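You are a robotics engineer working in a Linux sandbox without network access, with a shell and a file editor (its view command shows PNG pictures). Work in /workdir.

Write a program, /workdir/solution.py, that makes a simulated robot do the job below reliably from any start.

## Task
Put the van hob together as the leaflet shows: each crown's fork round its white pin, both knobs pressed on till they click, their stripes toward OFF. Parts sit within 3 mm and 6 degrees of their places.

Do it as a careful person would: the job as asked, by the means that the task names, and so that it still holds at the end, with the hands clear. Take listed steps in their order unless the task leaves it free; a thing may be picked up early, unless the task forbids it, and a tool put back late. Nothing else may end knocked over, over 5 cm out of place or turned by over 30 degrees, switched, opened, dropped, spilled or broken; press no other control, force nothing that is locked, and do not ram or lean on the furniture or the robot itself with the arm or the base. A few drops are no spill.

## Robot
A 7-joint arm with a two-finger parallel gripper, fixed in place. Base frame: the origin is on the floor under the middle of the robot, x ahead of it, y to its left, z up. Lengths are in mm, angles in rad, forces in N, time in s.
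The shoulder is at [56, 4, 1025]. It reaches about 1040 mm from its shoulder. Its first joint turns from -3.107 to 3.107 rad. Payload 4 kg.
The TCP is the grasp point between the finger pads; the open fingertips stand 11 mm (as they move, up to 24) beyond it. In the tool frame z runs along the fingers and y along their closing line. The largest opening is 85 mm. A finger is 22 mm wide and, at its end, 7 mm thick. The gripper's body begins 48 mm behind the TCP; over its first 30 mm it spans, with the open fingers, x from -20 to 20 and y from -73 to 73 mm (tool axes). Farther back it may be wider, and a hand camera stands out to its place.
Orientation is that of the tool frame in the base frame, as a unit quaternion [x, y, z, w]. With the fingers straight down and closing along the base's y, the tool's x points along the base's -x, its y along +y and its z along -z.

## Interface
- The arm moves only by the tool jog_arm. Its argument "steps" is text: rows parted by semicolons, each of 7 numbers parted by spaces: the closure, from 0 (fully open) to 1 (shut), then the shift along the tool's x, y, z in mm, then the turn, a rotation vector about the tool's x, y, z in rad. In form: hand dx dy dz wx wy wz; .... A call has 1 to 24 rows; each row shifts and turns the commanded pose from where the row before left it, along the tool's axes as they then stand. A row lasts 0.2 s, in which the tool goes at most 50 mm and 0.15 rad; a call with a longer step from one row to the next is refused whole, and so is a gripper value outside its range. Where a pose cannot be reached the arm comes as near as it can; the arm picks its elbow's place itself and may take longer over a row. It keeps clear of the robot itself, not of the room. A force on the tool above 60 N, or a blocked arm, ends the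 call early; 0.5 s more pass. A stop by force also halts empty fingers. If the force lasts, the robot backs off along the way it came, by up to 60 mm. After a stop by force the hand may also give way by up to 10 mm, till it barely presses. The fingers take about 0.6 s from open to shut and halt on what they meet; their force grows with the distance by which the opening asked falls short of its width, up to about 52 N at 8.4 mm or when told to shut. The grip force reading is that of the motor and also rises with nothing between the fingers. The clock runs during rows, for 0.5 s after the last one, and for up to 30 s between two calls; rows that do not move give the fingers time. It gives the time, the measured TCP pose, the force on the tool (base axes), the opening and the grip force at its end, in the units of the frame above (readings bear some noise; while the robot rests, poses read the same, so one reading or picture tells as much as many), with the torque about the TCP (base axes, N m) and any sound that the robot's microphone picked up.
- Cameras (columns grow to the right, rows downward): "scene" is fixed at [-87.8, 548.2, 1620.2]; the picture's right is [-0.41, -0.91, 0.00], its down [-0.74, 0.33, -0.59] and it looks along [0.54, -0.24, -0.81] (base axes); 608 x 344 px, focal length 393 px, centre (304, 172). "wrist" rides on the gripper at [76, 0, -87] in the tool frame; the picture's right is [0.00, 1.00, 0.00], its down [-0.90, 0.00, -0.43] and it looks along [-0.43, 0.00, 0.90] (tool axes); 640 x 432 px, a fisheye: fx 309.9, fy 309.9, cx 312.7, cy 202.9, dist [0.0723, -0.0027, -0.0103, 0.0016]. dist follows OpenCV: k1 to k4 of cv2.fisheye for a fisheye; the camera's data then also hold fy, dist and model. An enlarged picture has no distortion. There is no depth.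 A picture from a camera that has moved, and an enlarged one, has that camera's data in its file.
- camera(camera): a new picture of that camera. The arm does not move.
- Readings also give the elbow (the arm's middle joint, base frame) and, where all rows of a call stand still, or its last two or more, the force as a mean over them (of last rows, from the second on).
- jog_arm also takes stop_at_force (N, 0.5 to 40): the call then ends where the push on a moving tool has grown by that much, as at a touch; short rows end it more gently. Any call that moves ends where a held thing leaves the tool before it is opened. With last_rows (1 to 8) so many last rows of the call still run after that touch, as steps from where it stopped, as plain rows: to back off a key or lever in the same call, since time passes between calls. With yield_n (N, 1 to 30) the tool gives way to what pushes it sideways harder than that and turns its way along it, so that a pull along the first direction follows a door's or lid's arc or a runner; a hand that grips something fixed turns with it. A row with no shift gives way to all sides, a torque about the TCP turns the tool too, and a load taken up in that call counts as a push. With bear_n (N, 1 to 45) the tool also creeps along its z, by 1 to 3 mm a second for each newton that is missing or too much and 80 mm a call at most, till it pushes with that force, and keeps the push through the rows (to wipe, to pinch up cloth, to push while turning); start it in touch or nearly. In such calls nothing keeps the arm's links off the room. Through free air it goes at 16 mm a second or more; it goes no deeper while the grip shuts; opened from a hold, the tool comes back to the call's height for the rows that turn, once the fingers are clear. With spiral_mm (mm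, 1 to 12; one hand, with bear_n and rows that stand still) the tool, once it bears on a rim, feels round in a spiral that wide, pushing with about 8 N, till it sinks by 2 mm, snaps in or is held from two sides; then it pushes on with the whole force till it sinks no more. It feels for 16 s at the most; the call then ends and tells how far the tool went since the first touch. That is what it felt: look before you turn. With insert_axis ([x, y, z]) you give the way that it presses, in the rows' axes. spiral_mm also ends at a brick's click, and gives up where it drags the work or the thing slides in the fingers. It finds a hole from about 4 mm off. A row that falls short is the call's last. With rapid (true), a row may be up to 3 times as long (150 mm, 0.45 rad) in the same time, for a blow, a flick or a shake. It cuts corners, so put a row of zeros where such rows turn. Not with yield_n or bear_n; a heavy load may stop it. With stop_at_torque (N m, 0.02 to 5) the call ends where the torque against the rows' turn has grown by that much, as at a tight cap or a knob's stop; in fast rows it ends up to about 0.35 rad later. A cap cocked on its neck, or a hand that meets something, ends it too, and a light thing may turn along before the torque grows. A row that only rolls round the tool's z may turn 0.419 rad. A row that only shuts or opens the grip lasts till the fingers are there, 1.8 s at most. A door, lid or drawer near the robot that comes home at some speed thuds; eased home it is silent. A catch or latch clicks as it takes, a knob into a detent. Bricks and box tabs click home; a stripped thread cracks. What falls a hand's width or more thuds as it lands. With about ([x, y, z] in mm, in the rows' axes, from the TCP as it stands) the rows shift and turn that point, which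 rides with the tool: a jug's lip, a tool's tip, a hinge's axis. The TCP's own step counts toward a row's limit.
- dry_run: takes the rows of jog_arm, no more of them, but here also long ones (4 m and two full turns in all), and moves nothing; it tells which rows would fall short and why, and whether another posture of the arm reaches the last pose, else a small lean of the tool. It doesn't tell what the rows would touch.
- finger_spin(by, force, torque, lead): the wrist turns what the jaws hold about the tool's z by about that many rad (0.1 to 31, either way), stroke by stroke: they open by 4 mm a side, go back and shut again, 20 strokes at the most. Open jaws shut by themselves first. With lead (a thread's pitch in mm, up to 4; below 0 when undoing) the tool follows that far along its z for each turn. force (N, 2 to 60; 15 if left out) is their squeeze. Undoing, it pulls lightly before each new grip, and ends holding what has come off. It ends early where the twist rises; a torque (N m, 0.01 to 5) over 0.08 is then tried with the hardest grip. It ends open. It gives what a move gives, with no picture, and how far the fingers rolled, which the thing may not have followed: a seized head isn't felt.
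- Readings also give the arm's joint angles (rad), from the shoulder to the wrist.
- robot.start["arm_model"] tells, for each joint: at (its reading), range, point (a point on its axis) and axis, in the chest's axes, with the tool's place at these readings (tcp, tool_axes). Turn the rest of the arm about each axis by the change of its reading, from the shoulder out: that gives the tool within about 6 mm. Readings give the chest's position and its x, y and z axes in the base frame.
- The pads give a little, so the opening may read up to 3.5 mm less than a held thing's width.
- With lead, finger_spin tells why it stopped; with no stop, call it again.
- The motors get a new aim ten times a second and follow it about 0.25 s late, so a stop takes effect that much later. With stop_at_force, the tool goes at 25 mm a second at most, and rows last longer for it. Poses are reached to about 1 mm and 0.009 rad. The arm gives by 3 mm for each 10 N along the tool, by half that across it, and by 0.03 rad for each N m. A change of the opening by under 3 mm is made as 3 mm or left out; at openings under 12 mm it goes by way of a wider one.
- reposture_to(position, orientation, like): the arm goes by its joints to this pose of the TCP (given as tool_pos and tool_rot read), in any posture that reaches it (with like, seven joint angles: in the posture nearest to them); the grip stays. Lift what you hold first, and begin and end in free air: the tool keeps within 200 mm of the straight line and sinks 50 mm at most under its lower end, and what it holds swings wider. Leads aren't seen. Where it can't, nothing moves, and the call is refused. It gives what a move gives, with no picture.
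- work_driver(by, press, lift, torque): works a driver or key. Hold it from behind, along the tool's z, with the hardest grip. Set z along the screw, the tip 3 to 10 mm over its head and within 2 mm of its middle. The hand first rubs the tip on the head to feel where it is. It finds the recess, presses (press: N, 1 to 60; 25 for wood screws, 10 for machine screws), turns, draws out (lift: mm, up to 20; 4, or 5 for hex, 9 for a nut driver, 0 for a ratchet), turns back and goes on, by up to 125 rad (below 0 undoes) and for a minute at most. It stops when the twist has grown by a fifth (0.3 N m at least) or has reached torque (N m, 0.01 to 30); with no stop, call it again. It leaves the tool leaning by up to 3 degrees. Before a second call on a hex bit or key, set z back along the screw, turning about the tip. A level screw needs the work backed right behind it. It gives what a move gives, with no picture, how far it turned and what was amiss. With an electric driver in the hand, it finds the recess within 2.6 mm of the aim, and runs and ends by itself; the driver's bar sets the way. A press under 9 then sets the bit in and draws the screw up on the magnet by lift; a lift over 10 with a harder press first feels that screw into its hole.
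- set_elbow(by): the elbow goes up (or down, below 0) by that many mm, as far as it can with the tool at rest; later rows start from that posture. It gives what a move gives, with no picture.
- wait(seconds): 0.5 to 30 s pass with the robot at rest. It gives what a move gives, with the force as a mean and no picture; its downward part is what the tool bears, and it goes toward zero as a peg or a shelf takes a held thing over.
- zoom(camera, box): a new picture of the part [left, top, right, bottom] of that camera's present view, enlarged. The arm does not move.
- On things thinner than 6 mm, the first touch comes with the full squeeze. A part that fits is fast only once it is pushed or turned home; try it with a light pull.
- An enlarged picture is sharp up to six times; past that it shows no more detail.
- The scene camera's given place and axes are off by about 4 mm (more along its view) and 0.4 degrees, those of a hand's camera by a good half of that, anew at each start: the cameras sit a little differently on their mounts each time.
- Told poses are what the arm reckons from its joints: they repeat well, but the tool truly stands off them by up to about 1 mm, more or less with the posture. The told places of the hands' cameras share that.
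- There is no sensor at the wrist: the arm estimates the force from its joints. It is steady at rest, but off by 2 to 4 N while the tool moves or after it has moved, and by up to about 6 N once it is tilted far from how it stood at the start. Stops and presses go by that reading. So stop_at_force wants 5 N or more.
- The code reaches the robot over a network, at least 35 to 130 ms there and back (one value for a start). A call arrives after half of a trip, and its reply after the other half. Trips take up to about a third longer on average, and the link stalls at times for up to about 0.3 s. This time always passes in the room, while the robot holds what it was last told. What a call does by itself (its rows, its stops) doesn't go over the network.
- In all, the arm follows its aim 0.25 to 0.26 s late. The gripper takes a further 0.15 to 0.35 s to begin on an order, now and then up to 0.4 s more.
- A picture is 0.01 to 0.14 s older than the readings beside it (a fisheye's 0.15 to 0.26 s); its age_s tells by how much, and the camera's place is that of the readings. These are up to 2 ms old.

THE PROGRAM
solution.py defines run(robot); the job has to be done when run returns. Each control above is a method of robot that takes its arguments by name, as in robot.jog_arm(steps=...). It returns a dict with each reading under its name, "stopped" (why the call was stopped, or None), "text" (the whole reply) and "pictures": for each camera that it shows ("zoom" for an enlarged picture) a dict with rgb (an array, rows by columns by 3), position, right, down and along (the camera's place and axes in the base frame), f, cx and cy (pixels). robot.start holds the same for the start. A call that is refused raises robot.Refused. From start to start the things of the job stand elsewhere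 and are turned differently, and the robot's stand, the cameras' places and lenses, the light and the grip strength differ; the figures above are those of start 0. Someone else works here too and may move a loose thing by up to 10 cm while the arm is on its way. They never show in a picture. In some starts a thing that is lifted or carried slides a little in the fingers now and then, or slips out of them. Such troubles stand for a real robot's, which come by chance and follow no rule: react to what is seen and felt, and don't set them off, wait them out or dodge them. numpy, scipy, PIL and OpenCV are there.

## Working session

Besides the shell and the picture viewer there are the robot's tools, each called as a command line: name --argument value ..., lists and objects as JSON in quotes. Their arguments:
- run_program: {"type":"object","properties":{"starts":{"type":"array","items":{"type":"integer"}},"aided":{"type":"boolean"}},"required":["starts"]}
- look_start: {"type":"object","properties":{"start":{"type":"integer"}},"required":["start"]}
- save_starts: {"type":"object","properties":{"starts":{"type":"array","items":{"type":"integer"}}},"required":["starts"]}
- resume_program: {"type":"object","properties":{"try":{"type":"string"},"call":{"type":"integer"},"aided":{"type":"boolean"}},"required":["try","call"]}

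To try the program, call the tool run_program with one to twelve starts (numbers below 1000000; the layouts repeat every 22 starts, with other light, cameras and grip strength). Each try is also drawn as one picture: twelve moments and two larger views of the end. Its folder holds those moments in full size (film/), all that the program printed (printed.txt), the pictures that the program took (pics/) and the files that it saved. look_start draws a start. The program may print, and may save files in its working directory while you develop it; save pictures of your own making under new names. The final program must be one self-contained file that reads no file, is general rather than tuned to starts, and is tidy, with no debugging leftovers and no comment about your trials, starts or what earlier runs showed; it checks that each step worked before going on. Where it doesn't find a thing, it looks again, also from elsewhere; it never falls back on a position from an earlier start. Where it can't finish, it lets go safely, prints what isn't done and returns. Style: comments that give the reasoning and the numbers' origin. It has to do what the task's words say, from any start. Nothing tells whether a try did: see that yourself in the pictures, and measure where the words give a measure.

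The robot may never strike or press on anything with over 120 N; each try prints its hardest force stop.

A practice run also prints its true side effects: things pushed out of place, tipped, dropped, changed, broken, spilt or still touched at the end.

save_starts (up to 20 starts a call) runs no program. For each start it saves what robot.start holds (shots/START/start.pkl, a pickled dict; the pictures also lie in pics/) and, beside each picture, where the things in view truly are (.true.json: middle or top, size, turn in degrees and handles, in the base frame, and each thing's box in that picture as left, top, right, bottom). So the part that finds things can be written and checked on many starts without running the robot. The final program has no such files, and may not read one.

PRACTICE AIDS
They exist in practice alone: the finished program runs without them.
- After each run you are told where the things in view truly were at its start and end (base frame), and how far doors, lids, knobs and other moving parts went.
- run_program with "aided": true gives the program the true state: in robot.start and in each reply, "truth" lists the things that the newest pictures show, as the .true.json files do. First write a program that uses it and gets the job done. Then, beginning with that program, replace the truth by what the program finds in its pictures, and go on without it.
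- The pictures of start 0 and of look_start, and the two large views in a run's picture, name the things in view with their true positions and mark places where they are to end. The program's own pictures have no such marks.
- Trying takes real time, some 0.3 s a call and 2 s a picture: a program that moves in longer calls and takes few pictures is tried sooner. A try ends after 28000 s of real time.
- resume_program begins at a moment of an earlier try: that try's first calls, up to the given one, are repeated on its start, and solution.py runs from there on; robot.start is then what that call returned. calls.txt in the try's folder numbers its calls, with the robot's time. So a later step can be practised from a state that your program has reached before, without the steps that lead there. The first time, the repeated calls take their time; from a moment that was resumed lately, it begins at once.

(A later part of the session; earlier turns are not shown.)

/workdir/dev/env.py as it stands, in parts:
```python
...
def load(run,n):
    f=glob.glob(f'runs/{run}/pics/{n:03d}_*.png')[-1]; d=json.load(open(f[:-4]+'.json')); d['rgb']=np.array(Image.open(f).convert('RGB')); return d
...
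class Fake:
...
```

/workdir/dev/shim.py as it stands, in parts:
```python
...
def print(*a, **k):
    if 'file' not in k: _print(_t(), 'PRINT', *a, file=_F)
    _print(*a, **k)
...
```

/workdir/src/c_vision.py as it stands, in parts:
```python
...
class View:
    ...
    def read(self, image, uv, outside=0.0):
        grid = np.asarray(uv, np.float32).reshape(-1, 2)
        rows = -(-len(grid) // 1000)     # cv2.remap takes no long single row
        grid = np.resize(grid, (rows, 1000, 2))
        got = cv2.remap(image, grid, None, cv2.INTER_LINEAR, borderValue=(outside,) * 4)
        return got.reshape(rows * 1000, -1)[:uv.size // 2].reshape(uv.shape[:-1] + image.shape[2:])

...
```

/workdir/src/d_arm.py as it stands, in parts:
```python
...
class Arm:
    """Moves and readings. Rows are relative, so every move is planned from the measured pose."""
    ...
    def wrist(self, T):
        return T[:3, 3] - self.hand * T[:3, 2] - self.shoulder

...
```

run_program --starts '[2,12,16,18]'

```text
start 2: the program ran to its end; ended at 1497 s after 800 calls; force stops 0; side effects: none; picture: runs/023_start2/film.png
truly, at the start (base frame, mm): large burner crown middle [743.0, -29.0, 750.0], turned 134.0 degrees; large burner lid middle [478.0, 159.0, 747.0], turned -13.0 degrees; small burner crown middle [236.0, 366.0, 750.0], turned 173.0 degrees; small burner lid middle [791.0, -125.0, 747.0], turned -14.0 degrees; pan support middle [501.0, 558.0, 764.0], turned -56.0 degrees; pan support middle [869.0, 54.0, 764.0], turned 54.0 degrees; hob knob middle [411.0, 393.0, 753.0], turned 68.0 degrees; hob knob middle [579.0, 36.0, 753.0], turned 96.0 degrees; van hob middle [640.0, 230.0, 771.0], turned -45.0 degrees
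truly, at the end (base frame, mm): large burner crown middle [590.0, 308.0, 793.0], turned -44.0 degrees; large burner lid middle [593.0, 312.0, 804.0], turned -91.0 degrees; small burner crown middle [718.0, 180.0, 793.0], turned -45.0 degrees; small burner lid middle [722.0, 184.0, 804.0], turned 9.0 degrees; pan support middle [721.0, 184.0, 798.0], turned -135.0 degrees; pan support middle [594.0, 312.0, 798.0], turned -45.0 degrees; hob knob middle [558.0, 204.0, 797.0], turned -44.0 degrees; hob knob middle [614.0, 148.0, 797.0], turned -45.0 degrees; van hob middle [640.0, 230.0, 771.0], turned -45.0 degrees
Trying again: mess.
Trying again: mess.
Trying again: it cannot be seen how the large lid lies in the fingers.
Trying again: it cannot be seen how the large lid lies in the fingers.
Trying again: mess.
Trying again: mess.
Trying again: mess.
Trying again: mess.
The hob is together.

start 12: the program ran to its end; ended at 1349 s after 715 calls; force stops 0; side effects: none; picture: runs/023_start12/film.png
truly, at the start (base frame, mm): large burner crown middle [731.0, -58.0, 750.0], turned -174.0 degrees; large burner lid middle [259.0, 452.0, 747.0], turned -10.0 degrees; small burner crown middle [140.0, 441.0, 750.0], turned -111.0 degrees; small burner lid middle [790.0, 14.0, 747.0], turned 3.0 degrees; pan support middle [363.0, 616.0, 764.0], turned -50.0 degrees; pan support middle [853.0, 165.0, 764.0], turned 106.0 degrees; hob knob middle [194.0, 350.0, 753.0], turned -139.0 degrees; hob knob middle [408.0, 125.0, 753.0], turned 144.0 degrees; van hob middle [534.0, 265.0, 771.0], turned -45.0 degrees
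truly, at the end (base frame, mm): large burner crown middle [484.0, 343.0, 793.0], turned -46.0 degrees; large burner lid middle [488.0, 347.0, 804.0], turned 161.0 degrees; small burner crown middle [611.0, 215.0, 793.0], turned -45.0 degrees; small burner lid middle [615.0, 220.0, 804.0], turned 55.0 degrees; pan support middle [488.0, 346.0, 798.0], turned -45.0 degrees; pan support middle [615.0, 219.0, 798.0], turned -135.0 degrees; hob knob middle [508.0, 183.0, 797.0], turned -44.0 degrees; hob knob middle [452.0, 240.0, 797.0], turned -45.0 degrees; van hob middle [534.0, 265.0, 771.0], turned -45.0 degrees
Trying again: mess.
Trying again: mess.
Trying again: mess.
Trying again: mess.
Trying again: mess.
Trying again: mess.
The hob is together.

start 16: the program ran to its end; ended at 1493 s after 777 calls; force stops 0; side effects: none; picture: runs/023_start16/film.png
truly, at the start (base frame, mm): large burner crown middle [595.0, 91.0, 750.0], turned -36.0 degrees; large burner lid middle [318.0, 423.0, 747.0], turned 5.0 degrees; small burner crown middle [265.0, 511.0, 750.0], turned 134.0 degrees; small burner lid middle [782.0, -97.0, 747.0], turned 15.0 degrees; pan support middle [410.0, 587.0, 764.0], turned 103.0 degrees; pan support middle [869.0, 132.0, 764.0], turned -98.0 degrees; hob knob middle [534.0, 180.0, 753.0], turned 178.0 degrees; hob knob middle [363.0, 319.0, 753.0], turned 94.0 degrees; van hob middle [605.0, 336.0, 771.0], turned -45.0 degrees
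truly, at the end (base frame, mm): large burner crown middle [555.0, 413.0, 793.0], turned -44.0 degrees; large burner lid middle [558.0, 417.0, 804.0], turned 69.0 degrees; small burner crown middle [683.0, 286.0, 793.0], turned -46.0 degrees; small burner lid middle [687.0, 290.0, 804.0], turned 177.0 degrees; pan support middle [686.0, 290.0, 798.0], turned 45.0 degrees; pan support middle [558.0, 418.0, 798.0], turned -135.0 degrees; hob knob middle [523.0, 310.0, 797.0], turned -45.0 degrees; hob knob middle [579.0, 254.0, 797.0], turned -45.0 degrees; van hob middle [605.0, 336.0, 771.0], turned -45.0 degrees
Trying again: the large crown is not where it was.
Trying again: the arm stopped: stopped in row 3: the held thing left the tool; the commanded pose is now the measured one.
Trying again: mess.
Trying again: mess.
Trying again: mess.
Trying again: mess.
Trying again: mess.
Trying again: mess.
The hob is together.

start 18: the program ran to its end; ended at 1288 s after 722 calls; force stops 0; side effects: none; picture: runs/023_start18/film.png
truly, at the start (base frame, mm): large burner crown middle [693.0, -26.0, 750.0], turned 14.0 degrees; large burner lid middle [186.0, 550.0, 747.0], turned -51.0 degrees; small burner crown middle [216.0, 413.0, 750.0], turned -31.0 degrees; small burner lid middle [583.0, 49.0, 747.0], turned 80.0 degrees; pan support middle [327.0, 612.0, 764.0], turned -51.0 degrees; pan support middle [742.0, 108.0, 764.0], turned 131.0 degrees; hob knob middle [509.0, 133.0, 753.0], turned 161.0 degrees; hob knob middle [484.0, 68.0, 753.0], turned 60.0 degrees; van hob middle [534.0, 336.0, 771.0], turned -45.0 degrees; terminal thumb nut middle [133.0, 645.0, 751.0], turned -45.0 degrees
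truly, at the end (base frame, mm): large burner crown middle [485.0, 413.0, 793.0], turned -45.0 degrees; large burner lid middle [489.0, 418.0, 804.0], turned -170.0 degrees; small burner crown middle [612.0, 286.0, 793.0], turned -44.0 degrees; small burner lid middle [616.0, 290.0, 804.0], turned 54.0 degrees; pan support middle [488.0, 418.0, 798.0], turned 135.0 degrees; pan support middle [615.0, 290.0, 798.0], turned 45.0 degrees; hob knob middle [452.0, 310.0, 797.0], turned -45.0 degrees; hob knob middle [509.0, 254.0, 797.0], turned -45.0 degrees; van hob middle [534.0, 336.0, 771.0], turned -45.0 degrees
Trying again: mess.
Trying again: mess.
Trying again: mess.
Trying again: mess.
Trying again: the arm does not get to [336. 297. 776.].
Putting the knob back: the arm stopped: stopped in row 9: the force on the tool changed by as much as was asked; the commanded pose now lies on the row's line, as far along as the tool got.
Trying again: mess.
The hob is together.
```

```bash
cd /workdir && cp src/*.py bak/src_015/ && grep -m1 -B7 -A22 "TROUBLE in see_held" runs/023_start2/dev.txt | grep -v "fallen_s\|PRINT\|touch" | cut -c1-170; echo; grep -m1 -B16 -A16 "does not get to" runs/023_start18/dev.txt | grep -v "fallen_s" | cut -c1-190
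```

```text
 920.9 see_held v80 m0.88 n263 moved [-0.15 -0.79 -0.31 -0.16  0.06 -0.04] turn 0.75 0.0 fits 2
 922.1 see_seat v81 m0.99 n117 d[-0.01 -0.26 -0.15 -0.02  0.02  0.01]
 928.9 lower height -0.1 at [-0.22 -0.03 -0.11 -0.12 -0.01 -0.02] F [-2.7, -1.2, 9.1]
 933.7 sits True v82 m0.78 turn 0.78 [-0.65 -0.33 -0.21 -0.05  0.02  0.06]
 933.7 fit_part === done pan support cpu 158
 947.4 rest_fit knob v84 at (508,132,740) [m0.90 t0.86 l0] -> (508.2 132.2 740.9 y-108.7 l0.1)
 947.4 #### MESS flip knob 110
 968.9 see_held v86 m0.60 n179 moved [ 0.47 -0.29  0.43 -0.04  0.41  2.91] turn 0.26 0.0 fits 5
 968.9 take m0.92 d[ 0.17  0.1  -0.32 -0.13 -0.14 -0.03] gap 34.8 grip 31
 984.8    call jog_arm  | out of reach, approached as far as the arm can: row 7 (row 7: the arm would meet the robot's body; short by 3.0 mm and 0.035 rad) F [-0.1, -4.4, 1.0] gap 34.8 at [3
 985.5    call jog_arm  | out of reach, approached as far as the arm can: row 1 (row 1: the arm would meet the robot's body; short by 3.0 mm and 0.035 rad) F [0.2, -4.4, 1.1] gap 34.8 at [34
 986.4    call set_elbow  | out of reach, approached as far as the arm can: row 1 F [-0.3, -4.4, 1.1] gap 34.8 at [341.1, 291.2, 775.7]
 987.1    call jog_arm  | out of reach, approached as far as the arm can: row 1 (row 1: the arm would meet the robot's body; short by 4.0 mm and 0.035 rad) F [-0.1, -4.4, 0.7] gap 34.8 at [3
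 988.0    call set_elbow  | out of reach, approached as far as the arm can: row 1 F [-0.2, -4.3, 1.2] gap 34.8 at [341.1, 291.2, 775.6]
 988.8    call jog_arm  | out of reach, approached as far as the arm can: row 1 (row 1: the arm would meet the robot's body; short by 4.0 mm and 0.035 rad) F [-0.4, -4.7, 1.2] gap 34.8 at [3
 989.6    call set_elbow  | out of reach, approached as far as the arm can: row 1 F [-0.1, -4.6, 1.2] gap 34.8 at [341.1, 291.2, 775.6]
 989.6 TROUBLE in convey the arm does not get to [336. 297. 776.]
 989.6 TROUBLE in set_down the arm does not get to [336. 297. 776.]
 989.6 PRINT Trying again: the arm does not get to [336. 297. 776.].
 992.5    call jog_arm  | out of reach, approached as far as the arm can: row 1 (row 1: the arm would meet the robot's body; short by 10.0 mm and 0.052 rad) F [-2.3, -5.0, 2.2] gap 34.8 at [
 994.9    call jog_arm stopped in row 9: touch |  F [-1.2, -2.2, 3.7] gap 34.8 at [321.2, 288.0, 771.3]
 994.9 TROUBLE in convey the arm stopped: stopped in row 9: the force on the tool changed by as much as was asked; the commanded pose now lies on the row's line, as far along as the tool got
 994.9 TROUBLE in set_down the arm stopped: stopped in row 9: the force on the tool changed by as much as was asked; the commanded pose now lies on the row's line, as far along as the tool g
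 994.9 PRINT Putting the knob back: the arm stopped: stopped in row 9: the force on the tool changed by as much as was asked; the commanded pose now lies on the row's line, as far along as t
1003.2    call jog_arm  | out of reach, approached as far as the arm can: row 8 (row 8: joint 4 at its end (1 is at the shoulder); short by 4.0 mm and 0.052 rad) F [-1.4, -1.8, 0.3] gap 34.8
1004.2    call jog_arm  | out of reach, approached as far as the arm can: row 2 (row 2: joint 4 at its end (1 is at the shoulder); short by 5.0 mm and 0.052 rad) F [0.3, -3.0, 3.8] gap 34.8 
1013.5 convey at [508.9 125.  780.6]
1015.6    call jog_arm stopped in row 8: touch |  F [-3.6, 0.2, 1.3] gap 34.8 at [509.1, 125.3, 767.7]
1018.5 set_down (508.3 132.0 740.6 y-108.7 l0.1)
1018.5 back_off done at [508.5 125.8 817.4]
1051.9 rest_fit knob v88 at (509,131,740) [m0.91 t0.87 l0] -> (509.4 131.9 740.9 y-111.0 l0.0)
1051.9 way_to_seat heading 0 tilt 0 twist 0 width 12 j7 -2.2
```

```bash
cd /workdir && grep -m1 -B7 -A24 "cannot be seen" runs/023_start2/dev.txt | grep -v "fallen_s\|PRINT\|touch" | cut -c1-170; python3 - <<'E'
exec(open('/workdir/dev/env.py').read())
a=Arm(Fake(18)); print(a.shoulder,a.upper,a.fore,a.hand)
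W=[]
for r in sorted(glob.glob('runs/0[12]*/log.pkl')):
    s=int(r.split('start')[1].split('/')[0])%22
    if s>19: continue
    a=Arm(Fake(s))
    for l in pickle.load(open(r,'rb')):
        w=a.wrist(l['T']); W.append((np.hypot(*w[:2]),w[2]))
W=np.array(W)
for z in range(-250,200,50):
    m=(W[:,1]>=z)&(W[:,1]<z+50); print(z,m.sum(),np.sort(W[m,0])[:4].round())
E
```

```text
 388.9 take m0.89 d[ 0.76  0.63 -0.46  0.1   0.07 -0.06] gap 55.1 grip 27
 400.8 convey at [588.   38.7 781. ]
 406.4 set_down (587.7 64.8 772.3 y-90.0 l110.0)
 431.7 rest_fit large lid v41 at (591,40,741) [m0.48 t1.00 l0][m0.95 t1.00 l180] -> (591.2 41.0 756.0 y150.0 l179.9)
 431.7 way_to_seat None
 431.7 way_to_table cost 1.0 take tilt 40 cam -0.64 end (680.0 -28.7 766.0 y60.0 l70.0) tilt 70 cpu 91
 457.2 TROUBLE in take it cannot be seen how the large lid lies in the fingers
 462.2 convey at [590.1  35.7 779.3]
 467.5 set_down (591.2 40.3 755.5 y75.0 l179.9)
 467.5 back_off done at [590.1  36.7 816. ]
 492.4 rest_fit large lid v45 at (591,40,741) [m0.45 t1.00 l0][m0.91 t1.00 l180] -> (591.4 40.9 756.0 y-60.0 l179.9)
 492.4 way_to_seat None
 492.4 way_to_table cost 1.0 take tilt 40 cam -0.64 end (680.0 -28.7 766.0 y60.0 l70.0) tilt 70 cpu 103
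 519.7 TROUBLE in take it cannot be seen how the large lid lies in the fingers
 524.5 convey at [590.5  36.3 780.1]
 529.8 set_down (591.4 40.8 755.5 y75.0 l179.9)
 529.8 back_off done at [591.   36.7 816.6]
 552.1 rest_fit large lid v49 at (592,40,741) [m0.47 t1.00 l0][m0.95 t1.00 l180] -> (592.5 40.9 756.2 y105.1 l179.6)
 552.1 way_to_seat None
 552.1 way_to_table cost 0.0 take tilt 0 cam -0.00 end (460.1 192.3 756.1 y105.1 l179.6) tilt 0 cpu 115
 573.4 see_held v51 m0.81 n243 moved [-0.15 -0.15  0.35 -0.16  0.22 -0.  ] turn 1.00 0.0 fits 1
 573.4 take m0.85 d[ 0.1   0.08  0.45  0.31  0.1  -0.04] gap 55.7 grip 35
 586.0 convey at [460.2 192.5 778.8]
 591.4 set_down (460.1 192.3 756.1 y105.1 l179.6)
[  59.9    0.  1024.7] 420.7024364084429 314.45390759219384 309.5000161550884
-250 0 []
-200 0 []
-150 44 [288. 291. 381. 382.]
-100 3 [384. 387. 479.]
-50 38 [344. 353. 367. 369.]
0 58 [346. 352. 362. 365.]
50 429 [360. 365. 374. 374.]
100 1032 [302. 307. 309. 312.]
150 1174 [267. 267. 275. 275.]
```

```bash
cd /workdir && ls && wc -l src/*.py && cat src/a_head.py src/b_shapes.py
```

```text
__pycache__
bak
dev
pics
runs
shots
solution.py
src
start0
   80 src/a_head.py
  233 src/b_shapes.py
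  214 src/c_vision.py
  140 src/d_arm.py
   47 src/e_eye.py
  151 src/f_find.py
  238 src/g_bench.py
  361 src/h_job.py
 1464 total
"""Put the van hob together: crowns, lids, pan supports, knobs (the leaflet's order).

Every part is handled the same way: find it, grip it, see how it lies in the fingers, see its seat
from the same spot, lower it by feel, let go and look whether it sits right.
Lengths are in mm; angles are in degrees unless they are called rad. A pose is a 4x4 matrix.
"""
import collections
import functools
import itertools
import re

import cv2
import numpy as np
from scipy.ndimage import distance_transform_edt, gaussian_filter1d, map_coordinates, maximum_filter
from scipy.optimize import least_squares
from scipy.spatial import cKDTree
from scipy.spatial.transform import Rotation


class Trouble(Exception):
    """A step did not work; the text says what was seen or felt."""


# ---------------------------------------------------------------------------------------- poses

def pose(place=(0, 0, 0), axes=None):
    T = np.eye(4)
    T[:3, 3] = place
    if axes is not None:
        T[:3, :3] = axes
    return T


def turn(axis, angle):
    return pose(axes=Rotation.from_euler(axis, angle, degrees=True).as_matrix())


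def flat(x, y, z, yaw):
    return pose((x, y, z)) @ turn('z', yaw)


def nudge(d):
    """The pose for a shift d[:3] and a rotation vector d[3:] (degrees)."""
    return pose(d[:3], Rotation.from_rotvec(np.radians(d[3:])).as_matrix())


def offset(A, B):
    """The six numbers d with A @ nudge(d) = B."""
    D = inv(A) @ B
    return np.r_[D[:3, 3], np.degrees(Rotation.from_matrix(D[:3, :3]).as_rotvec())]


def inv(T):
    return pose(-T[:3, :3].T @ T[:3, 3], T[:3, :3].T)


def carry(T, points):
    return np.asarray(points, float) @ T[:3, :3].T + T[:3, 3]


def lifted(T, by):
    return pose((0, 0, by)) @ T


def yaw_of(T):
    return np.degrees(np.arctan2(T[1, 0], T[0, 0]))


def lean_of(T):
    return np.degrees(np.arccos(np.clip(T[2, 2], -1, 1)))


def wrap(angle, period=360.0):
    return (angle + period / 2) % period - period / 2


def hand_pose(place, heading, tilt):
    """Fingers down, the camera toward `heading`, the fingertips swung that way by `tilt`."""
    return flat(*place, heading) @ turn('x', 180) @ turn('y', tilt)


# --------------------------------------------------------------------------------------- shapes

def circle(r, z, x=0.0, y=0.0, n=32):
    a = np.arange(n) * 2 * np.pi / n
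    return np.c_[x + r * np.cos(a), y + r * np.sin(a), np.full(n, float(z))]


def lathe(*profile, x=0.0, y=0.0, n=32):
    """A convex round body from (radius, height) pairs."""
    return np.vstack([circle(r, z, x, y, n) for r, z in profile])


def block(xs, ys, zs, bevel=0.0):
    corners = np.array(list(itertools.product(xs, ys, zs)), float)
    if not bevel:
        return corners
    inward = np.sign(corners.mean(0) - corners) * bevel
    return np.vstack([corners + inward * (1 - axis) for axis in np.eye(3)])


class Shape:
    """What a camera can see of a thing: the outline of its convex `solids`, and `marks` on its faces.
    A sign tells which side of an edge is the brighter: +1 outside, -1 inside, 0 either."""

    def __init__(self, solids, sign, marks=()):
        self.solids, self.sign, self.marks = solids, sign, marks

    def at(self, T):
        return [carry(T, s) for s in self.solids]


# A closed line that counts when it is seen from within `cone` degrees of the way it is facing.
Mark = collections.namedtuple('Mark', 'line sign facing cone', defaults=[72])
UP, DOWN = (0, 0, 1), (0, 0, -1)


# All sizes below were measured on enlarged pictures. A part's origin is the middle of its
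# underside, with z up and x toward its fork, its stripe or one of its bars.

def crown_shape(r, spigot, bore):
    # The prongs' sides mirror the table, so only their top faces show.
    prongs = [block((r - 2, r + 11.1), (3.2 * s, 5.8 * s), (11.8, 12.7)) for s in (-1, 1)]
    # The rim has as many flame slots as its radius has millimetres.
    slot = [(r, -0.9, 14.8), (r, 0.9, 14.8), (r, 0.9, 19.6), (r, -0.9, 19.6)]
    slots = [Mark(carry(T, slot), 1, T[:3, 0], 45) for T in (turn('z', 90 + 360 * k / r) for k in range(r))]
    return Shape([lathe((r, 9), (r, 20)), lathe((spigot - 0.8, 0), (spigot, 0.8), (spigot, 9))] + prongs, 0,
                 [Mark(circle(r, 20), 0, UP), Mark(circle(bore, 20), 0, UP),
                  Mark(circle(spigot - 0.8, 0), -1, DOWN), Mark(circle(bore - 1, 0), 0, DOWN)] + slots)


def lid_shape(r, spigot):
    return Shape([lathe((r, 6), (r, 12), (r - 2, 14)), lathe((spigot, 0), (spigot, 6))], 1,
                 [Mark(circle(r - 2, 14), 0, UP), Mark(circle(spigot - 0.7, 0), -1, DOWN)])


def knob_shape():
    stripe = np.array([[2.1, -1.5, 26.1], [16, -1.5, 26.1], [16, 1.5, 26.1], [2.1, 1.5, 26.1]])
    return Shape([lathe((18, 0), (18, 12)), block((-17.2, 17.2), (-6, 6), (11, 26), 1.8)], 1,
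                 [Mark(stripe, -1, UP), Mark(circle(4.6, 0), 0, DOWN)])


def support_shape():
    hoop = np.array([circle(r, z, n=40) for r in (64, 68) for z in (10, 15)])
    solids = [hoop[:, [k, (k + 1) % 40]].reshape(-1, 3) for k in range(40)]
    for quarter in (turn('z', 90 * k) for k in range(4)):
        solids.append(carry(quarter, lathe((1.8, 0), (3, 1.5), (3, 41), x=66, n=12)))
        solids.append(carry(quarter, block((22, 68.5), (-2, 2), (40, 49), 0.8)))
    return Shape(solids, 1)


# The hob's origin lies midway between the burners, level with the eight black grommets that take
# the supports' legs; x runs to the small burner and y from the knobs to the back.
HOB_HEIGHT = 42.4
HOB_BOX = block((-190, 190), (-135, 85), (-HOB_HEIGHT, -0.5))
GROMMETS = np.array([(x + dx, dy, 0) for x in (-90, 90)
                     for dx in (-46.67, 46.67) for dy in (-46.67, 46.67)])
SPINDLES = np.array([(-40, -101, 0), (40, -101, 0)], float)
# What stands on its plate, as cylinders (x, y, radius, top): spindles, burner cups and white pins.
FIXTURES = [(-40, -101, 9, 13), (40, -101, 9, 13), (-90, 0, 26, 10), (90, 0, 20, 10),
            (-90, -33, 2, 20), (90, -27, 2, 20)]
HOB = Shape([lathe((7.5, 0), (7.5, -0.4), x=x, y=y, n=24) for x, y, _ in GROMMETS], 1)


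def fingertip(gap):
    """How far the fingertips stand beyond the TCP: they swing on 57.5 mm links."""
    return np.sqrt(57.5 ** 2 - (gap / 2 - 5.7) ** 2) - 33.3


def hand_solids(gap):
    """The gripper in the tool frame, a little oversize: palm, pads, finger backs and links."""
    tip, y = fingertip(gap), gap / 2
    solids = [block((-20, 20), (-40, 40), (-80, -52)), block((-38, 38), (-45, 45), (-140, -74))]
    for s in (-1, 1):
        def slab(x, inner, outer, *zs):
            return block((-x, x), (s * inner, s * outer), zs)
        solids += [slab(11.3, y - 0.2, y + 7.5, tip - 38, tip + 0.3),
                   np.vstack([slab(8, y + 1, y + 9, tip - 5), slab(10, y + 1, y + 17, tip - 39, tip - 22)]),
                   np.vstack([slab(20, y + 1, y + 13, tip - 38), slab(20, 6, 22, -64)]),
                   np.vstack([slab(15, y + 1, y + 32, tip - 42, tip - 52), slab(15, 30, 72, -72)])]
    return solids


class Grip:
    """A way to hold a part where it is `width` thick, with the fingertips at `tip` in a `frame` on it.
    An upright hand reaches only some 720 mm out, so far parts need a tilted or twisted one;
    `cost` prefers the plainest. `take` and `hold` are tool poses in the part's frame."""

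    def __init__(self, cost, width, tip, heading, tilt, twist=0, frame=np.eye(4)):
        self.cost, self.width, self.opening = cost, width, width + 12
        hand = hand_pose((0, 0, 0), heading, tilt) @ pose((0, 0, -fingertip(width)))
        self.hold = frame @ pose(tip) @ hand
        # A twisted hand leans round a fin or bar, which then squares itself between the fingers.
        self.take = frame @ pose(tip) @ turn('x', twist) @ hand


def corner(tilt):
    """How far the lower corner of a tilted finger, 22 mm wide, lies under the middle of its tip."""
    return 11 * abs(np.sin(np.radians(tilt)))


class Kind:
    """A kind of part. It fits in a cylinder of `radius` and `height`, looks the same every `period`
    degrees (0: all round) and starts to enter its seat `entry` mm above it. From above it shows
    the round edges `rings` (radius, height). After a fall it may lie tipped over by one of `leans`,
    and is looked for with each of `spins` about its own axis; it is then taken by its `rim`
    (width, height, headings)."""

    def __init__(self, name, shape, radius, height, period, entry, rings, grips, leans, spins, rim=(0, 0, ())):
        self.name, self.shape, self.radius, self.height = name, shape, radius, height
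        self.period, self.entry, self.rings = period, entry, rings
        self.leans, self.spins, self.rim = leans, spins, rim
        self.grips = sorted(grips, key=lambda grip: grip.cost)
        self.turns = [turn('z', a) for a in range(0, 360, period or 15)]
        self.points = np.unique(np.vstack(shape.solids).round(), axis=0)

    def spread(self, shift, height, lean):
        return shift, shift, height, lean, lean, 5 if self.period else 0.01

    def middle(self, T):
        return carry(T, (0, 0, self.height / 2))

    def agrees(self, T, seat):
        """Whether the pose T is that of the seat, well within the 3 mm and 6 degrees allowed."""
        d = offset(seat, T)
        askew = wrap(d[5], self.period) if self.period else 0
        return np.linalg.norm(d[:3]) < 2.5 and np.hypot(lean_of(inv(seat) @ T), askew) < 5

    def resting(self, attitude, place):
        """The pose in which the part, turned like `attitude`, touches a level floor at `place`."""
        return pose(place - np.r_[self.middle(attitude)[:2], carry(attitude, self.points)[:, 2].min()]) @ attitude

    def attitudes(self, leans, step):
        """The part tipped by these angles to every side, `step` degrees apart, with each of its spins."""
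        return [turn('z', side) @ turn('y', lean) @ turn('z', spin)
                for lean in leans for side in range(0, 360 if lean % 180 else 1, step) for spin in self.spins]

    def rim_grips(self):
        """Grips across the rim from all round. A rim that lies flat on the table is reached only by
        a corner of the pads."""
        width, z, headings = self.rim
        return [Grip(cost, width, carry(hand_pose((0, 0, z), heading, tilt), (aside, 0, beyond)), heading, tilt)
                for cost, aside, beyond in ((0, 0, 8), (0.5, 5, 5), (0.5, -5, 5), (1, 8, 3), (1, -8, 3))
                for heading in headings for tilt in range(-180, 180, 10)]

    def crude_grips(self, part):
        """Grips from above on the part at this pose, across whatever then lies between the pads."""
        foot, grips = np.r_[self.middle(part)[:2], carry(part, self.points)[:, 2].min()], []
        for side, aside in itertools.product(range(0, 360, 15), (0, 7, -7)):
            level = inv(part) @ flat(*foot, side)
            x, y, _ = carry(inv(level), self.points).T
            y = y[np.abs(x - aside) < 11]
            for tilt in range(-20, 41, 10) if np.ptp(y) < 70 else ():
                tip = aside, (y.min() + y.max()) / 2, 3 + corner(tilt)
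                grips.append(Grip(abs(aside) / 7 + abs(tilt) / 30, np.ptp(y), tip, 0, tilt, frame=level))
        return grips


def crown(name, r, spigot, bore):
    # The rim grips as if it had twelve sides, with a corner at the fork. Its flats, 15 and 45
    # degrees from there, hold it from turning and keep the fork clear of the fingers.
    width, flats = 2 * r * np.cos(np.pi / 12), (-45, -15, 15, 45, 135, 165, 195, 225)
    tilts = range(-15, 36, 5)
    grips = [Grip(abs(wrap(side, 180)) / 60 + abs(tilt - 15) / 30, width, (0, 0, 10), side, tilt)
             for side in flats for tilt in tilts]
    # Close beside something there may be room only for a grip along the fork.
    grips += [Grip(3 + abs(tilt) / 30, 2 * r + 11, (5.5, 0, 3.5 + corner(tilt)), side, tilt)
              for side in (-90, 90) for tilt in tilts if abs(tilt) <= 20]
    return Kind(name, crown_shape(r, spigot, bore), r + 11, 20, 360, 10.2, [(r, 20), (bore, 20)], grips,
                (45, 90, 135, 180), (175, 180, 185), (width, 12, flats))


def lid(name, r, spigot):
    # The rim lies only 6 to 12 mm over the table.
    grips = [Grip(abs(tilt - 15) / 20, 2 * r, (0, 0, max(5.5, 2 + corner(tilt))), 0, tilt) for tilt in range(0, 36, 5)]
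    return Kind(name, lid_shape(r, spigot), r, 14, 0, 6, [(r, 10)], grips,
                (45, 65, 115, 135, 160, 180), [0], (2 * r, 7.5, [0]))


def support():
    # By a bar near its inner end, where the support balances best and the fingers still miss the lid.
    grips = [Grip(abs(tilt - 20) / 30 + abs(twist) / 4, 4, (-35, 0, 38), 0, tilt, twist)
             for tilt in range(10, 56, 5) for twist in range(-20, 21, 4)]
    return Kind('pan support', support_shape(), 69, 49, 90, 8.7, [(64, 12.5), (68.5, 12.5)], grips, [30], (0, 30, 60))


def knob():
    # By the fin, with the fingertips just over the skirt, on which they can bear to push it home;
    # by the skirt itself where there is no room for that.
    tilts = range(-20, 21, 5)
    grips = [Grip(abs(tilt) / 10 + abs(twist) / 4, 12, (0, 0, 13 + corner(tilt) + abs(twist) / 10), side, tilt, twist)
             for side in (0, 180) for tilt in tilts for twist in range(-12, 13, 4)]
    grips += [Grip(5 + abs(tilt) / 10, 36, (0, 0, 3 + corner(tilt)), side, tilt)
              for side in range(0, 360, 15) for tilt in tilts]
    return Kind('knob', knob_shape(), 18, 26, 360, 11, [(18, 8)], grips,
                (90, 130, 180), range(0, 180, 30), (36, 6, range(0, 360, 15)))


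LARGE_CROWN, SMALL_CROWN = crown('large crown', 27, 18.8, 12.9), crown('small crown', 21, 13.8, 9.9)
LARGE_LID, SMALL_LID = lid('large lid', 28, 11), lid('small lid', 22, 8)
SUPPORT, KNOB = support(), knob()
KINDS = LARGE_CROWN, SMALL_CROWN, LARGE_LID, SMALL_LID, SUPPORT, KNOB

# The leaflet's steps, with each part's seat in the hob's frame. The pins stand in front of the
# burners (-y), the grommets diagonally round them, and the OFF marks behind the spindles (+y).
STEPS = [('large crown', LARGE_CROWN, flat(-90, 0, 0.8, -90)),
         ('small crown', SMALL_CROWN, flat(90, 0, 0.8, -90)),
         ('large lid', LARGE_LID, flat(-90, 0, 14.3, 0)),
         ('small lid', SMALL_LID, flat(90, 0, 14.3, 0)),
         ('left pan support', SUPPORT, flat(-90, 0, -8.8, 45)),
         ('right pan support', SUPPORT, flat(90, 0, -8.8, 45)),
         ('left knob', KNOB, flat(-40, -101, 1.7, 90)),
         ('right knob', KNOB, flat(40, -101, 1.7, 90))]
```

```bash
cd /workdir && cat src/c_vision.py src/d_arm.py
```

```text
# --------------------------------------------------------------------------------------- vision

class View:
    """One picture with its camera. `mount` corrects the camera's told pose, in its own axes."""

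    def __init__(self, pic, mount):
        self.rgb = np.asarray(pic['rgb'], np.float32)
        axes = Rotation.from_matrix(np.c_[pic['right'], pic['down'], pic['along']]).as_matrix()
        self.told = pose(pic['position'], axes)
        self.camera = self.told @ mount
        self.f, self.centre = pic['f'], np.array([pic['cx'], pic['cy']]) - 0.5
        self.dist = pic.get('dist')
        self.hidden = np.zeros(self.rgb.shape[:2], np.uint8)
        self._slopes = {}

    def project(self, points, camera=None):
        Q = carry(inv(self.camera if camera is None else camera), points)
        if self.dist is None:
            return self.centre + self.f * Q[..., :2] / np.maximum(Q[..., 2:], 1.0)
        r = np.hypot(Q[..., 0], Q[..., 1]) + 1e-9
        return self.centre + self.f * Q[..., :2] * (self._bend(np.arctan2(r, Q[..., 2])) / r)[..., None]

    def _bend(self, a):
        a = np.minimum(a, 1.6)
        return a * np.polyval([*self.dist[::-1], 1.0], a * a)

    def rays(self, uv):
        q = (np.asarray(uv, float) - self.centre) / self.f
        r = np.linalg.norm(q, axis=-1, keepdims=True) + 1e-9
        grid = np.linspace(0, 1.5, 300)
        a = np.arctan(r) if self.dist is None else np.interp(r, self._bend(grid), grid)
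        return np.concatenate([q / r * np.sin(a), np.cos(a)], -1) @ self.camera[:3, :3].T

    def on_plane(self, uv, z):
        d = self.rays(uv)
        return self.camera[:3, 3] + d * (z - self.camera[2, 3]) / np.minimum(d[..., 2:], -0.05)

    def scale(self, point):
        """Pixels per mm at a point."""
        return self.f / np.linalg.norm(point - self.camera[:3, 3])

    def read(self, image, uv, outside=0.0):
        grid = np.asarray(uv, np.float32).reshape(-1, 2)
        rows = -(-len(grid) // 1000)     # cv2.remap takes no long single row
        grid = np.resize(grid, (rows, 1000, 2))
        got = cv2.remap(image, grid, None, cv2.INTER_LINEAR, borderValue=(outside,) * 4)
        return got.reshape(rows * 1000, -1)[:uv.size // 2].reshape(uv.shape[:-1] + image.shape[2:])

    def clear(self, uv):
        """Which of these pixels lie in the picture and are not hidden."""
        return self.read(self.hidden, uv, 255) == 0

    def cover(self, solids, grow=0):
        mask = np.zeros_like(self.hidden)
        for s in solids:
            hull = cv2.convexHull(np.clip(self.project(s), -8000, 8000).astype(np.float32))
            cv2.fillConvexPoly(mask, np.round(hull * 16).astype(np.int32), 255, shift=4)
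        if grow:
            mask = cv2.dilate(mask, cv2.getStructuringElement(cv2.MORPH_ELLIPSE, (2 * grow + 1,) * 2))
        return mask

    def hide(self, solids, grow=4):
        self.hidden |= self.cover(solids, grow)

    def slopes(self, blur):
        """The colours' change per pixel to the right and down, and their local mean."""
        if blur not in self._slopes:
            soft = cv2.GaussianBlur(self.rgb, (0, 0), blur)
            self._slopes[blur] = [cv2.Sobel(soft, -1, 1, 0) / 8, cv2.Sobel(soft, -1, 0, 1) / 8, soft]
        return self._slopes[blur]

    def contrast(self, uv, normal, sign, blur):
        """Height of the step across the edge at uv, and that height as a share of the brightness.
        A step along the edge, or one the wrong way round, counts against it."""
        gx, gy, soft = (self.read(image, uv) for image in self.slopes(blur))
        nx, ny = normal[..., :1], normal[..., 1:]
        across, along = gx * nx + gy * ny, gy * nx - gx * ny
        step = np.where(sign == 0, np.abs(across).mean(-1), sign * across.mean(-1))
        step = (step - 0.7 * np.abs(along).mean(-1)) * blur * 2.5    # 2.5 = sqrt(2 pi)
        return step, step / (soft.mean(-1) + 30)


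def edge_points(view, shape, T, count=260):
    """Points on the shape's visible edges (its own frame), with their pixel normals and signs."""
    outline = view.cover(shape.at(T))
    loops = [(s[cv2.convexHull(view.project(carry(T, s)).astype(np.float32), returnPoints=False)[:, 0]],
              shape.sign, True) for s in shape.solids]
    eye = carry(inv(T), view.camera[:3, 3])
    loops += [(mark.line, mark.sign, False) for mark in shape.marks
              if eye @ mark.facing > np.linalg.norm(eye) * np.cos(np.radians(mark.cone))]
    points, normals, signs = [], [], []
    for line, sign, outer in loops:
        uv = view.project(carry(T, line))
        side = np.roll(uv, -1, 0) - uv
        length = np.linalg.norm(side, axis=1) + 1e-9
        start = np.r_[0, np.cumsum(length)]
        s = np.arange(1.0, start[-1], 2.0)
        k = np.searchsorted(start, s) - 1
        part = ((s - start[k]) / length[k])[:, None]
        hand = np.sign(np.sum(uv[:, 0] * side[:, 1] - uv[:, 1] * side[:, 0]))
        normal = hand * side[k][:, ::-1] * (1, -1) / length[k, None]
        at = uv[k] + part * side[k]
        seen = view.clear(at)
        if outer and len(at):
            seen &= (view.read(outline, at + 2 * normal) < 128) & (view.read(outline, at + 5 * normal) < 128)
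        points.append((line[k] + part * (np.roll(line, -1, 0) - line)[k])[seen])
        normals.append(normal[seen])
        signs.append(np.full(seen.sum(), sign))
    points, normals, signs = np.vstack(points), np.vstack(normals), np.concatenate(signs)
    keep = np.linspace(0, len(points) - 1, min(count, len(points))).astype(int)
    return points[keep], normals[keep], signs[keep]


def edge_scores(view, edges, poses, slack):
    """For each pose, how clearly (0 to 1) the picture shows each edge point to within `slack` mm."""
    points, normals, signs = edges
    blur = float(np.clip(round(0.5 * slack * view.scale(poses[0, :3, 3])), 1, 8))
    uv = view.project(np.einsum('kij,nj->kni', poses[:, :3, :3], points) + poses[:, None, :3, 3])
    return np.clip(view.contrast(uv, normals, signs, blur)[1] / 0.35, 0, 1) * view.clear(uv)


def best_shift(view, shape, T, shifts, slack):
    """The score and the pose for that shift of T whose edges the picture shows best."""
    edges = edge_points(view, shape, T, 160)
    if len(edges[0]) < 20:
        return 0.0, T
    scores = edge_scores(view, edges, shifts @ T, slack).mean(1)
    return scores.max(), shifts[scores.argmax()] @ T


def best_turn(view, shape, T, span, stay):
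    """The score and the pose for the best turn of T about its own axis, by up to `span` either way;
    each degree costs `stay`. Only edges that move across themselves count (fork, stripe, bars):
    among all the round ones they would weigh too little to tell one prong from the other."""
    fine = np.arange(-5, 5.1, 0.5)
    turns = np.array([turn('z', a) for a in fine])
    best = 0.0, T
    for angle in range(5 - span, span, 10):
        middle = T @ turn('z', angle)
        points, normals, signs = edge_points(view, shape, middle, 1000)
        motion = view.project(carry(middle @ turn('z', 1), points)) - view.project(carry(middle, points))
        telling = np.abs((motion * normals).sum(1)) > 0.5 * np.linalg.norm(motion, axis=1)
        if telling.sum() > 10:
            scores = edge_scores(view, (points[telling], normals[telling], signs[telling]), middle @ turns, 0.5)
            scores = scores.sum(1) / (telling.sum() + 15) - stay * np.abs(angle + fine)  # 15: few match by chance
            best = max(best, (scores.max(), middle @ turns[scores.argmax()]), key=lambda b: b[0])
    return best


class Fit:
    """A pose refined on a picture's edges. `match` is the share of visible edge points that found
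    their edge; `points`, `pixels` and `normals` are those pairs."""

    def __init__(self, view, shape, T, spread, reach=2.0, prior=None, count=300):
        # `spread` is the doubt in each of the six numbers of nudge(), about `prior`.
        prior = T if prior is None else prior
        self.pose, self.match, self.points = T, 0.0, np.zeros((0, 3))
        per_mm = view.scale(T[:3, 3])
        close = max(0.2 * per_mm, 0.7)      # an edge within 0.2 mm, or 0.7 px, counts as found
        for width in np.maximum(reach * per_mm * np.array([1, 0.5, 0.25, 0]), 3 * close):
            points, normals, signs = edge_points(view, shape, self.pose, count)
            if len(points) < 20:
                self.match = 0.0
                return
            base = view.project(carry(self.pose, points))
            peaks, strength = self._peaks(view, base, normals, signs, width)
            for tolerance in np.geomspace(max(width / 2, close), max(width / 5, close / 1.5), 4):
                moved = ((view.project(carry(self.pose, points)) - base) * normals).sum(1)
                worth = strength / (1 + ((peaks - moved[:, None]) / tolerance) ** 2)
                pick = np.arange(len(points)), worth.argmax(1)
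                miss = peaks[pick] - moved
                weight = strength[pick] / (1 + (miss / tolerance) ** 2) ** 2 / tolerance ** 2
                self._step(view, points, normals, miss, weight, prior, spread)
        found = (strength[pick] > 0) & (np.abs(miss) < close)
        self.match = found.mean()
        self.points, self.normals = points[found], normals[found]
        self.pixels = (base + peaks[pick][:, None] * normals)[found]
        self.found, self.tried = found, points

    @staticmethod
    def _peaks(view, base, normals, signs, width):
        """Steps in brightness along each normal: how far out they lie, and their weight (0 to 1)."""
        s = np.arange(-width - 1, width + 1.1, 0.5)
        uv = base[:, None] + s[None, :, None] * normals[:, None]
        step, share = view.contrast(uv, normals[:, None], signs[:, None], 1.0)
        step = gaussian_filter1d(step, 1.0, axis=1)
        left, mid, right = step[:, :-2], step[:, 1:-1], step[:, 2:]
        top = (mid > left) & (mid >= right) & (share[:, 1:-1] > 0.045) & view.clear(uv[:, 1:-1])
        where = s[1:-1] + 0.25 * (left - right) / np.minimum(left - 2 * mid + right, -1e-6)
        # Grain makes small steps everywhere; one far weaker than its neighbour is not the edge.
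        top &= mid > 0.2 * mid.max(1, keepdims=True)
        return np.where(top, where, 1e3), np.clip(share[:, 1:-1] / 0.3, 0, 1) * top

    def _step(self, view, points, normals, miss, weight, prior, spread):
        now = view.project(carry(self.pose, points))
        J = np.array([((view.project(carry(self.pose @ nudge(d), points)) - now) * normals).sum(1)
                      for d in 0.01 * np.eye(6)]).T / 0.01
        hold = np.diag(1 / np.square(spread))
        weight = weight * 0.25              # neighbouring points err alike, so they count less
        A = J.T @ (J * weight[:, None]) + hold
        self.doubt = np.sqrt(np.diag(np.linalg.inv(A)))
        d = np.linalg.solve(A, J.T @ (weight * miss) + hold @ offset(self.pose, prior))
        self.pose = self.pose @ nudge(d)


def locate(view, shape, guesses, span, spread, axes=np.eye(3)[:2], refine=3, worth=lambda fit: fit.match):
    """The best fit near any of the guessed poses, each tried up to `span` along two axes."""
    pitch = max(span / 6, 1.5)
    steps = np.arange(-span, span + 0.1, pitch)
    shifts = np.array([pose(np.array(d) @ axes) for d in itertools.product(steps, steps)])
    ranked = sorted((best_shift(view, shape, T, shifts, pitch) for T in guesses), key=lambda s: -s[0])
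    return max((Fit(view, shape, T, spread, reach=1.5 * pitch) for _, T in ranked[:refine]), key=worth)


# ------------------------------------------------------------------------------------------ arm

class Arm:
    """Moves and readings. Rows are relative, so every move is planned from the measured pose."""

    def __init__(self, robot):
        self.robot, self.reply, self.closure, self.clicks = robot, robot.start, 0.0, 0
        model = robot.start['arm_model']
        chest = pose(robot.start['chest position'], np.array(robot.start['chest axes']).T)
        joint = carry(chest, model['point'])
        self.shoulder = np.array([joint[0, 0], joint[0, 1], joint[1, 2]])
        self.upper, self.fore, self.hand = np.linalg.norm(
            np.diff([joint[1], joint[3], joint[5], carry(chest, model['tcp'])], axis=0), axis=1)

    @property
    def pose(self):
        return pose(self.reply['tool_pos'], Rotation.from_quat(self.reply['tool_rot']).as_matrix())

    @property
    def gap(self):
        return self.reply['finger_gap']

    @property
    def push(self):
        """The upward force on the tool."""
        return self.reply['force'][2]

    def call(self, control, **arguments):
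        try:
            self.reply = getattr(self.robot, control)(**arguments)
        except self.robot.Refused as refusal:
            raise Trouble('%s was refused: %s' % (control, refusal))
        self.clicks += bool(re.search(r'heard:.*(snap|click)', self.reply['text']))
        return self.reply['stopped']

    def bearing(self, point):
        return np.degrees(np.arctan2(point[1] - self.shoulder[1], point[0] - self.shoulder[0]))

    def wrist(self, T):
        return T[:3, 3] - self.hand * T[:3, 2] - self.shoulder

    def joints(self, T):
        """The joint angles (rad) for a tool pose with the elbow straight up; None if out of reach."""
        w = self.wrist(T)
        a, b, d = self.upper, self.fore, np.linalg.norm(w)
        if not a - b + 1 < d < a + b:
            return None
        swing = np.arctan2(w[1], w[0])
        lift = np.arctan2(np.hypot(w[0], w[1]), w[2]) - np.arccos((a * a + d * d - b * b) / (2 * a * d))
        elbow = np.arccos((d * d - a * a - b * b) / (2 * a * b))
        M = Rotation.from_euler('ZY', (swing, lift + elbow)).as_matrix().T @ T[:3, :3] @ np.diag([-1, -1, 1])
        roll, bend, spin = np.arctan2(M[1, 2], M[0, 2]), np.arccos(M[2, 2]), np.arctan2(M[2, 1], -M[2, 0])
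        return np.array([swing, lift, 0, elbow, -roll, bend, -spin])

    def strain(self, T):
        """0 for an easy pose, more near a joint's end or a singular posture, inf beyond them."""
        q = self.joints(T)
        if q is None or not (0.3 < q[3] < 2.45 and 0.2 < q[5] < 1.98 and abs(q[4]) < 2.2):
            return np.inf
        over = (0.7 - q[3], q[3] - 2.2, 0.55 - q[5], q[5] - 1.8, abs(q[4]) - 1.3, abs(q[6]) - 2.7)
        return 5 * sum(max(0, x) for x in over)

    def within_reach(self, T):
        """T, drawn in toward the shoulder if the arm would be at full stretch there."""
        w = self.wrist(T)
        room = np.sqrt(max((self.upper + self.fore - 9) ** 2 - w[2] ** 2, 0))
        share = min(room / np.hypot(w[0], w[1]), 1.0)
        return pose((*(w[:2] * (share - 1)), 0)) @ T

    def follow(self, path, **options):
        """Runs through these poses, one a row. Gives the reason if the robot stopped early."""
        rows = []
        for A, B in zip([self.pose] + list(path), path):
            d = offset(A, B)
            rows.append('%.4f %.3f %.3f %.3f %.5f %.5f %.5f' % (self.closure, *d[:3], *np.radians(d[3:])))
        for k in range(0, len(rows), 24):
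            stopped = self.call('jog_arm', steps='; '.join(rows[k:k + 24]), **options)
            if stopped:
                return stopped
        return None

    def path(self, goal, step):
        """Poses straight to the goal. The hand turns the way that keeps the last joint off its ends."""
        start = self.pose
        spin = wrap(yaw_of(goal) - yaw_of(start))
        q = self.joints(goal)
        if q is not None and abs(spin) > 20:
            now = self.reply['joint angles'][6]
            wanted = np.degrees(q[6] - now) + wrap(self.bearing(goal[:3, 3]) - self.bearing(start[:3, 3]))
            spin += 360 * round((wanted - spin) / 360)
        rest = Rotation.from_matrix(start[:3, :3].T @ turn('z', -spin)[:3, :3] @ goal[:3, :3]).as_rotvec()
        way = goal[:3, 3] - start[:3, 3]
        # A row may turn 0.15 rad; the first and the last row are half steps, to start and stop softly.
        n = int(max(np.linalg.norm(way) / step, (np.radians(abs(spin)) + np.linalg.norm(rest)) / 0.14)) + 1
        shares = np.r_[(np.arange(n) + 0.5) / n, 1.0]
        return [self.within_reach(pose(start[:3, 3] + s * way) @ turn('z', s * spin)
                                  @ pose(axes=start[:3, :3] @ Rotation.from_rotvec(s * rest).as_matrix()))
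                for s in shares]

    def line(self, goal, step=40.0, **options):
        return self.follow(self.path(goal, step), **options)

    def move(self, goal):
        """A move through free air, which has to arrive."""
        for _ in range(3):
            stopped = self.line(goal)
            if stopped:
                raise Trouble('the arm stopped: ' + stopped)
            short = offset(self.within_reach(goal), self.pose)
            if np.linalg.norm(short[:3]) < 6 and np.linalg.norm(short[3:]) < 2:
                return
            self.call('set_elbow', by=300)
        raise Trouble('the arm does not get to %s' % goal[:3, 3].round())

    def unwind(self, bearing):
        """Draws the hand up and in, and there takes the elbow-up posture, looking out along
        `bearing`. Long jogs let the elbow drift, and the joints then meet their ends unforeseen."""
        def home(bearing):
            return flat(*self.shoulder, bearing) @ hand_pose((400, 0, 75), 0, 35)
        near = home(self.bearing(self.pose[:3, 3]))[:3, 3]
        self.line(self.within_reach(lifted(self.pose, np.clip(near[2] - self.pose[2, 3], 0, 150))))
        self.line(pose(near, self.pose[:3, :3]))
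        T = home(bearing)
        try:
            self.call('reposture_to', position=list(T[:3, 3]), like=list(self.joints(T)),
                      orientation=list(Rotation.from_matrix(T[:3, :3]).as_quat()))
        except Trouble:
            self.line(T)    # as near as it comes

    def grip(self, closure):
        self.closure = float(np.clip(closure, 0, 1))
        self.follow([self.pose] * 3)

    def open_to(self, gap):
        self.grip(1 - gap / 85.0)

    def rest(self):
        """Lets the arm settle: a picture is up to 0.26 s older than the pose told with it."""
        self.call('wait', seconds=0.5)
```

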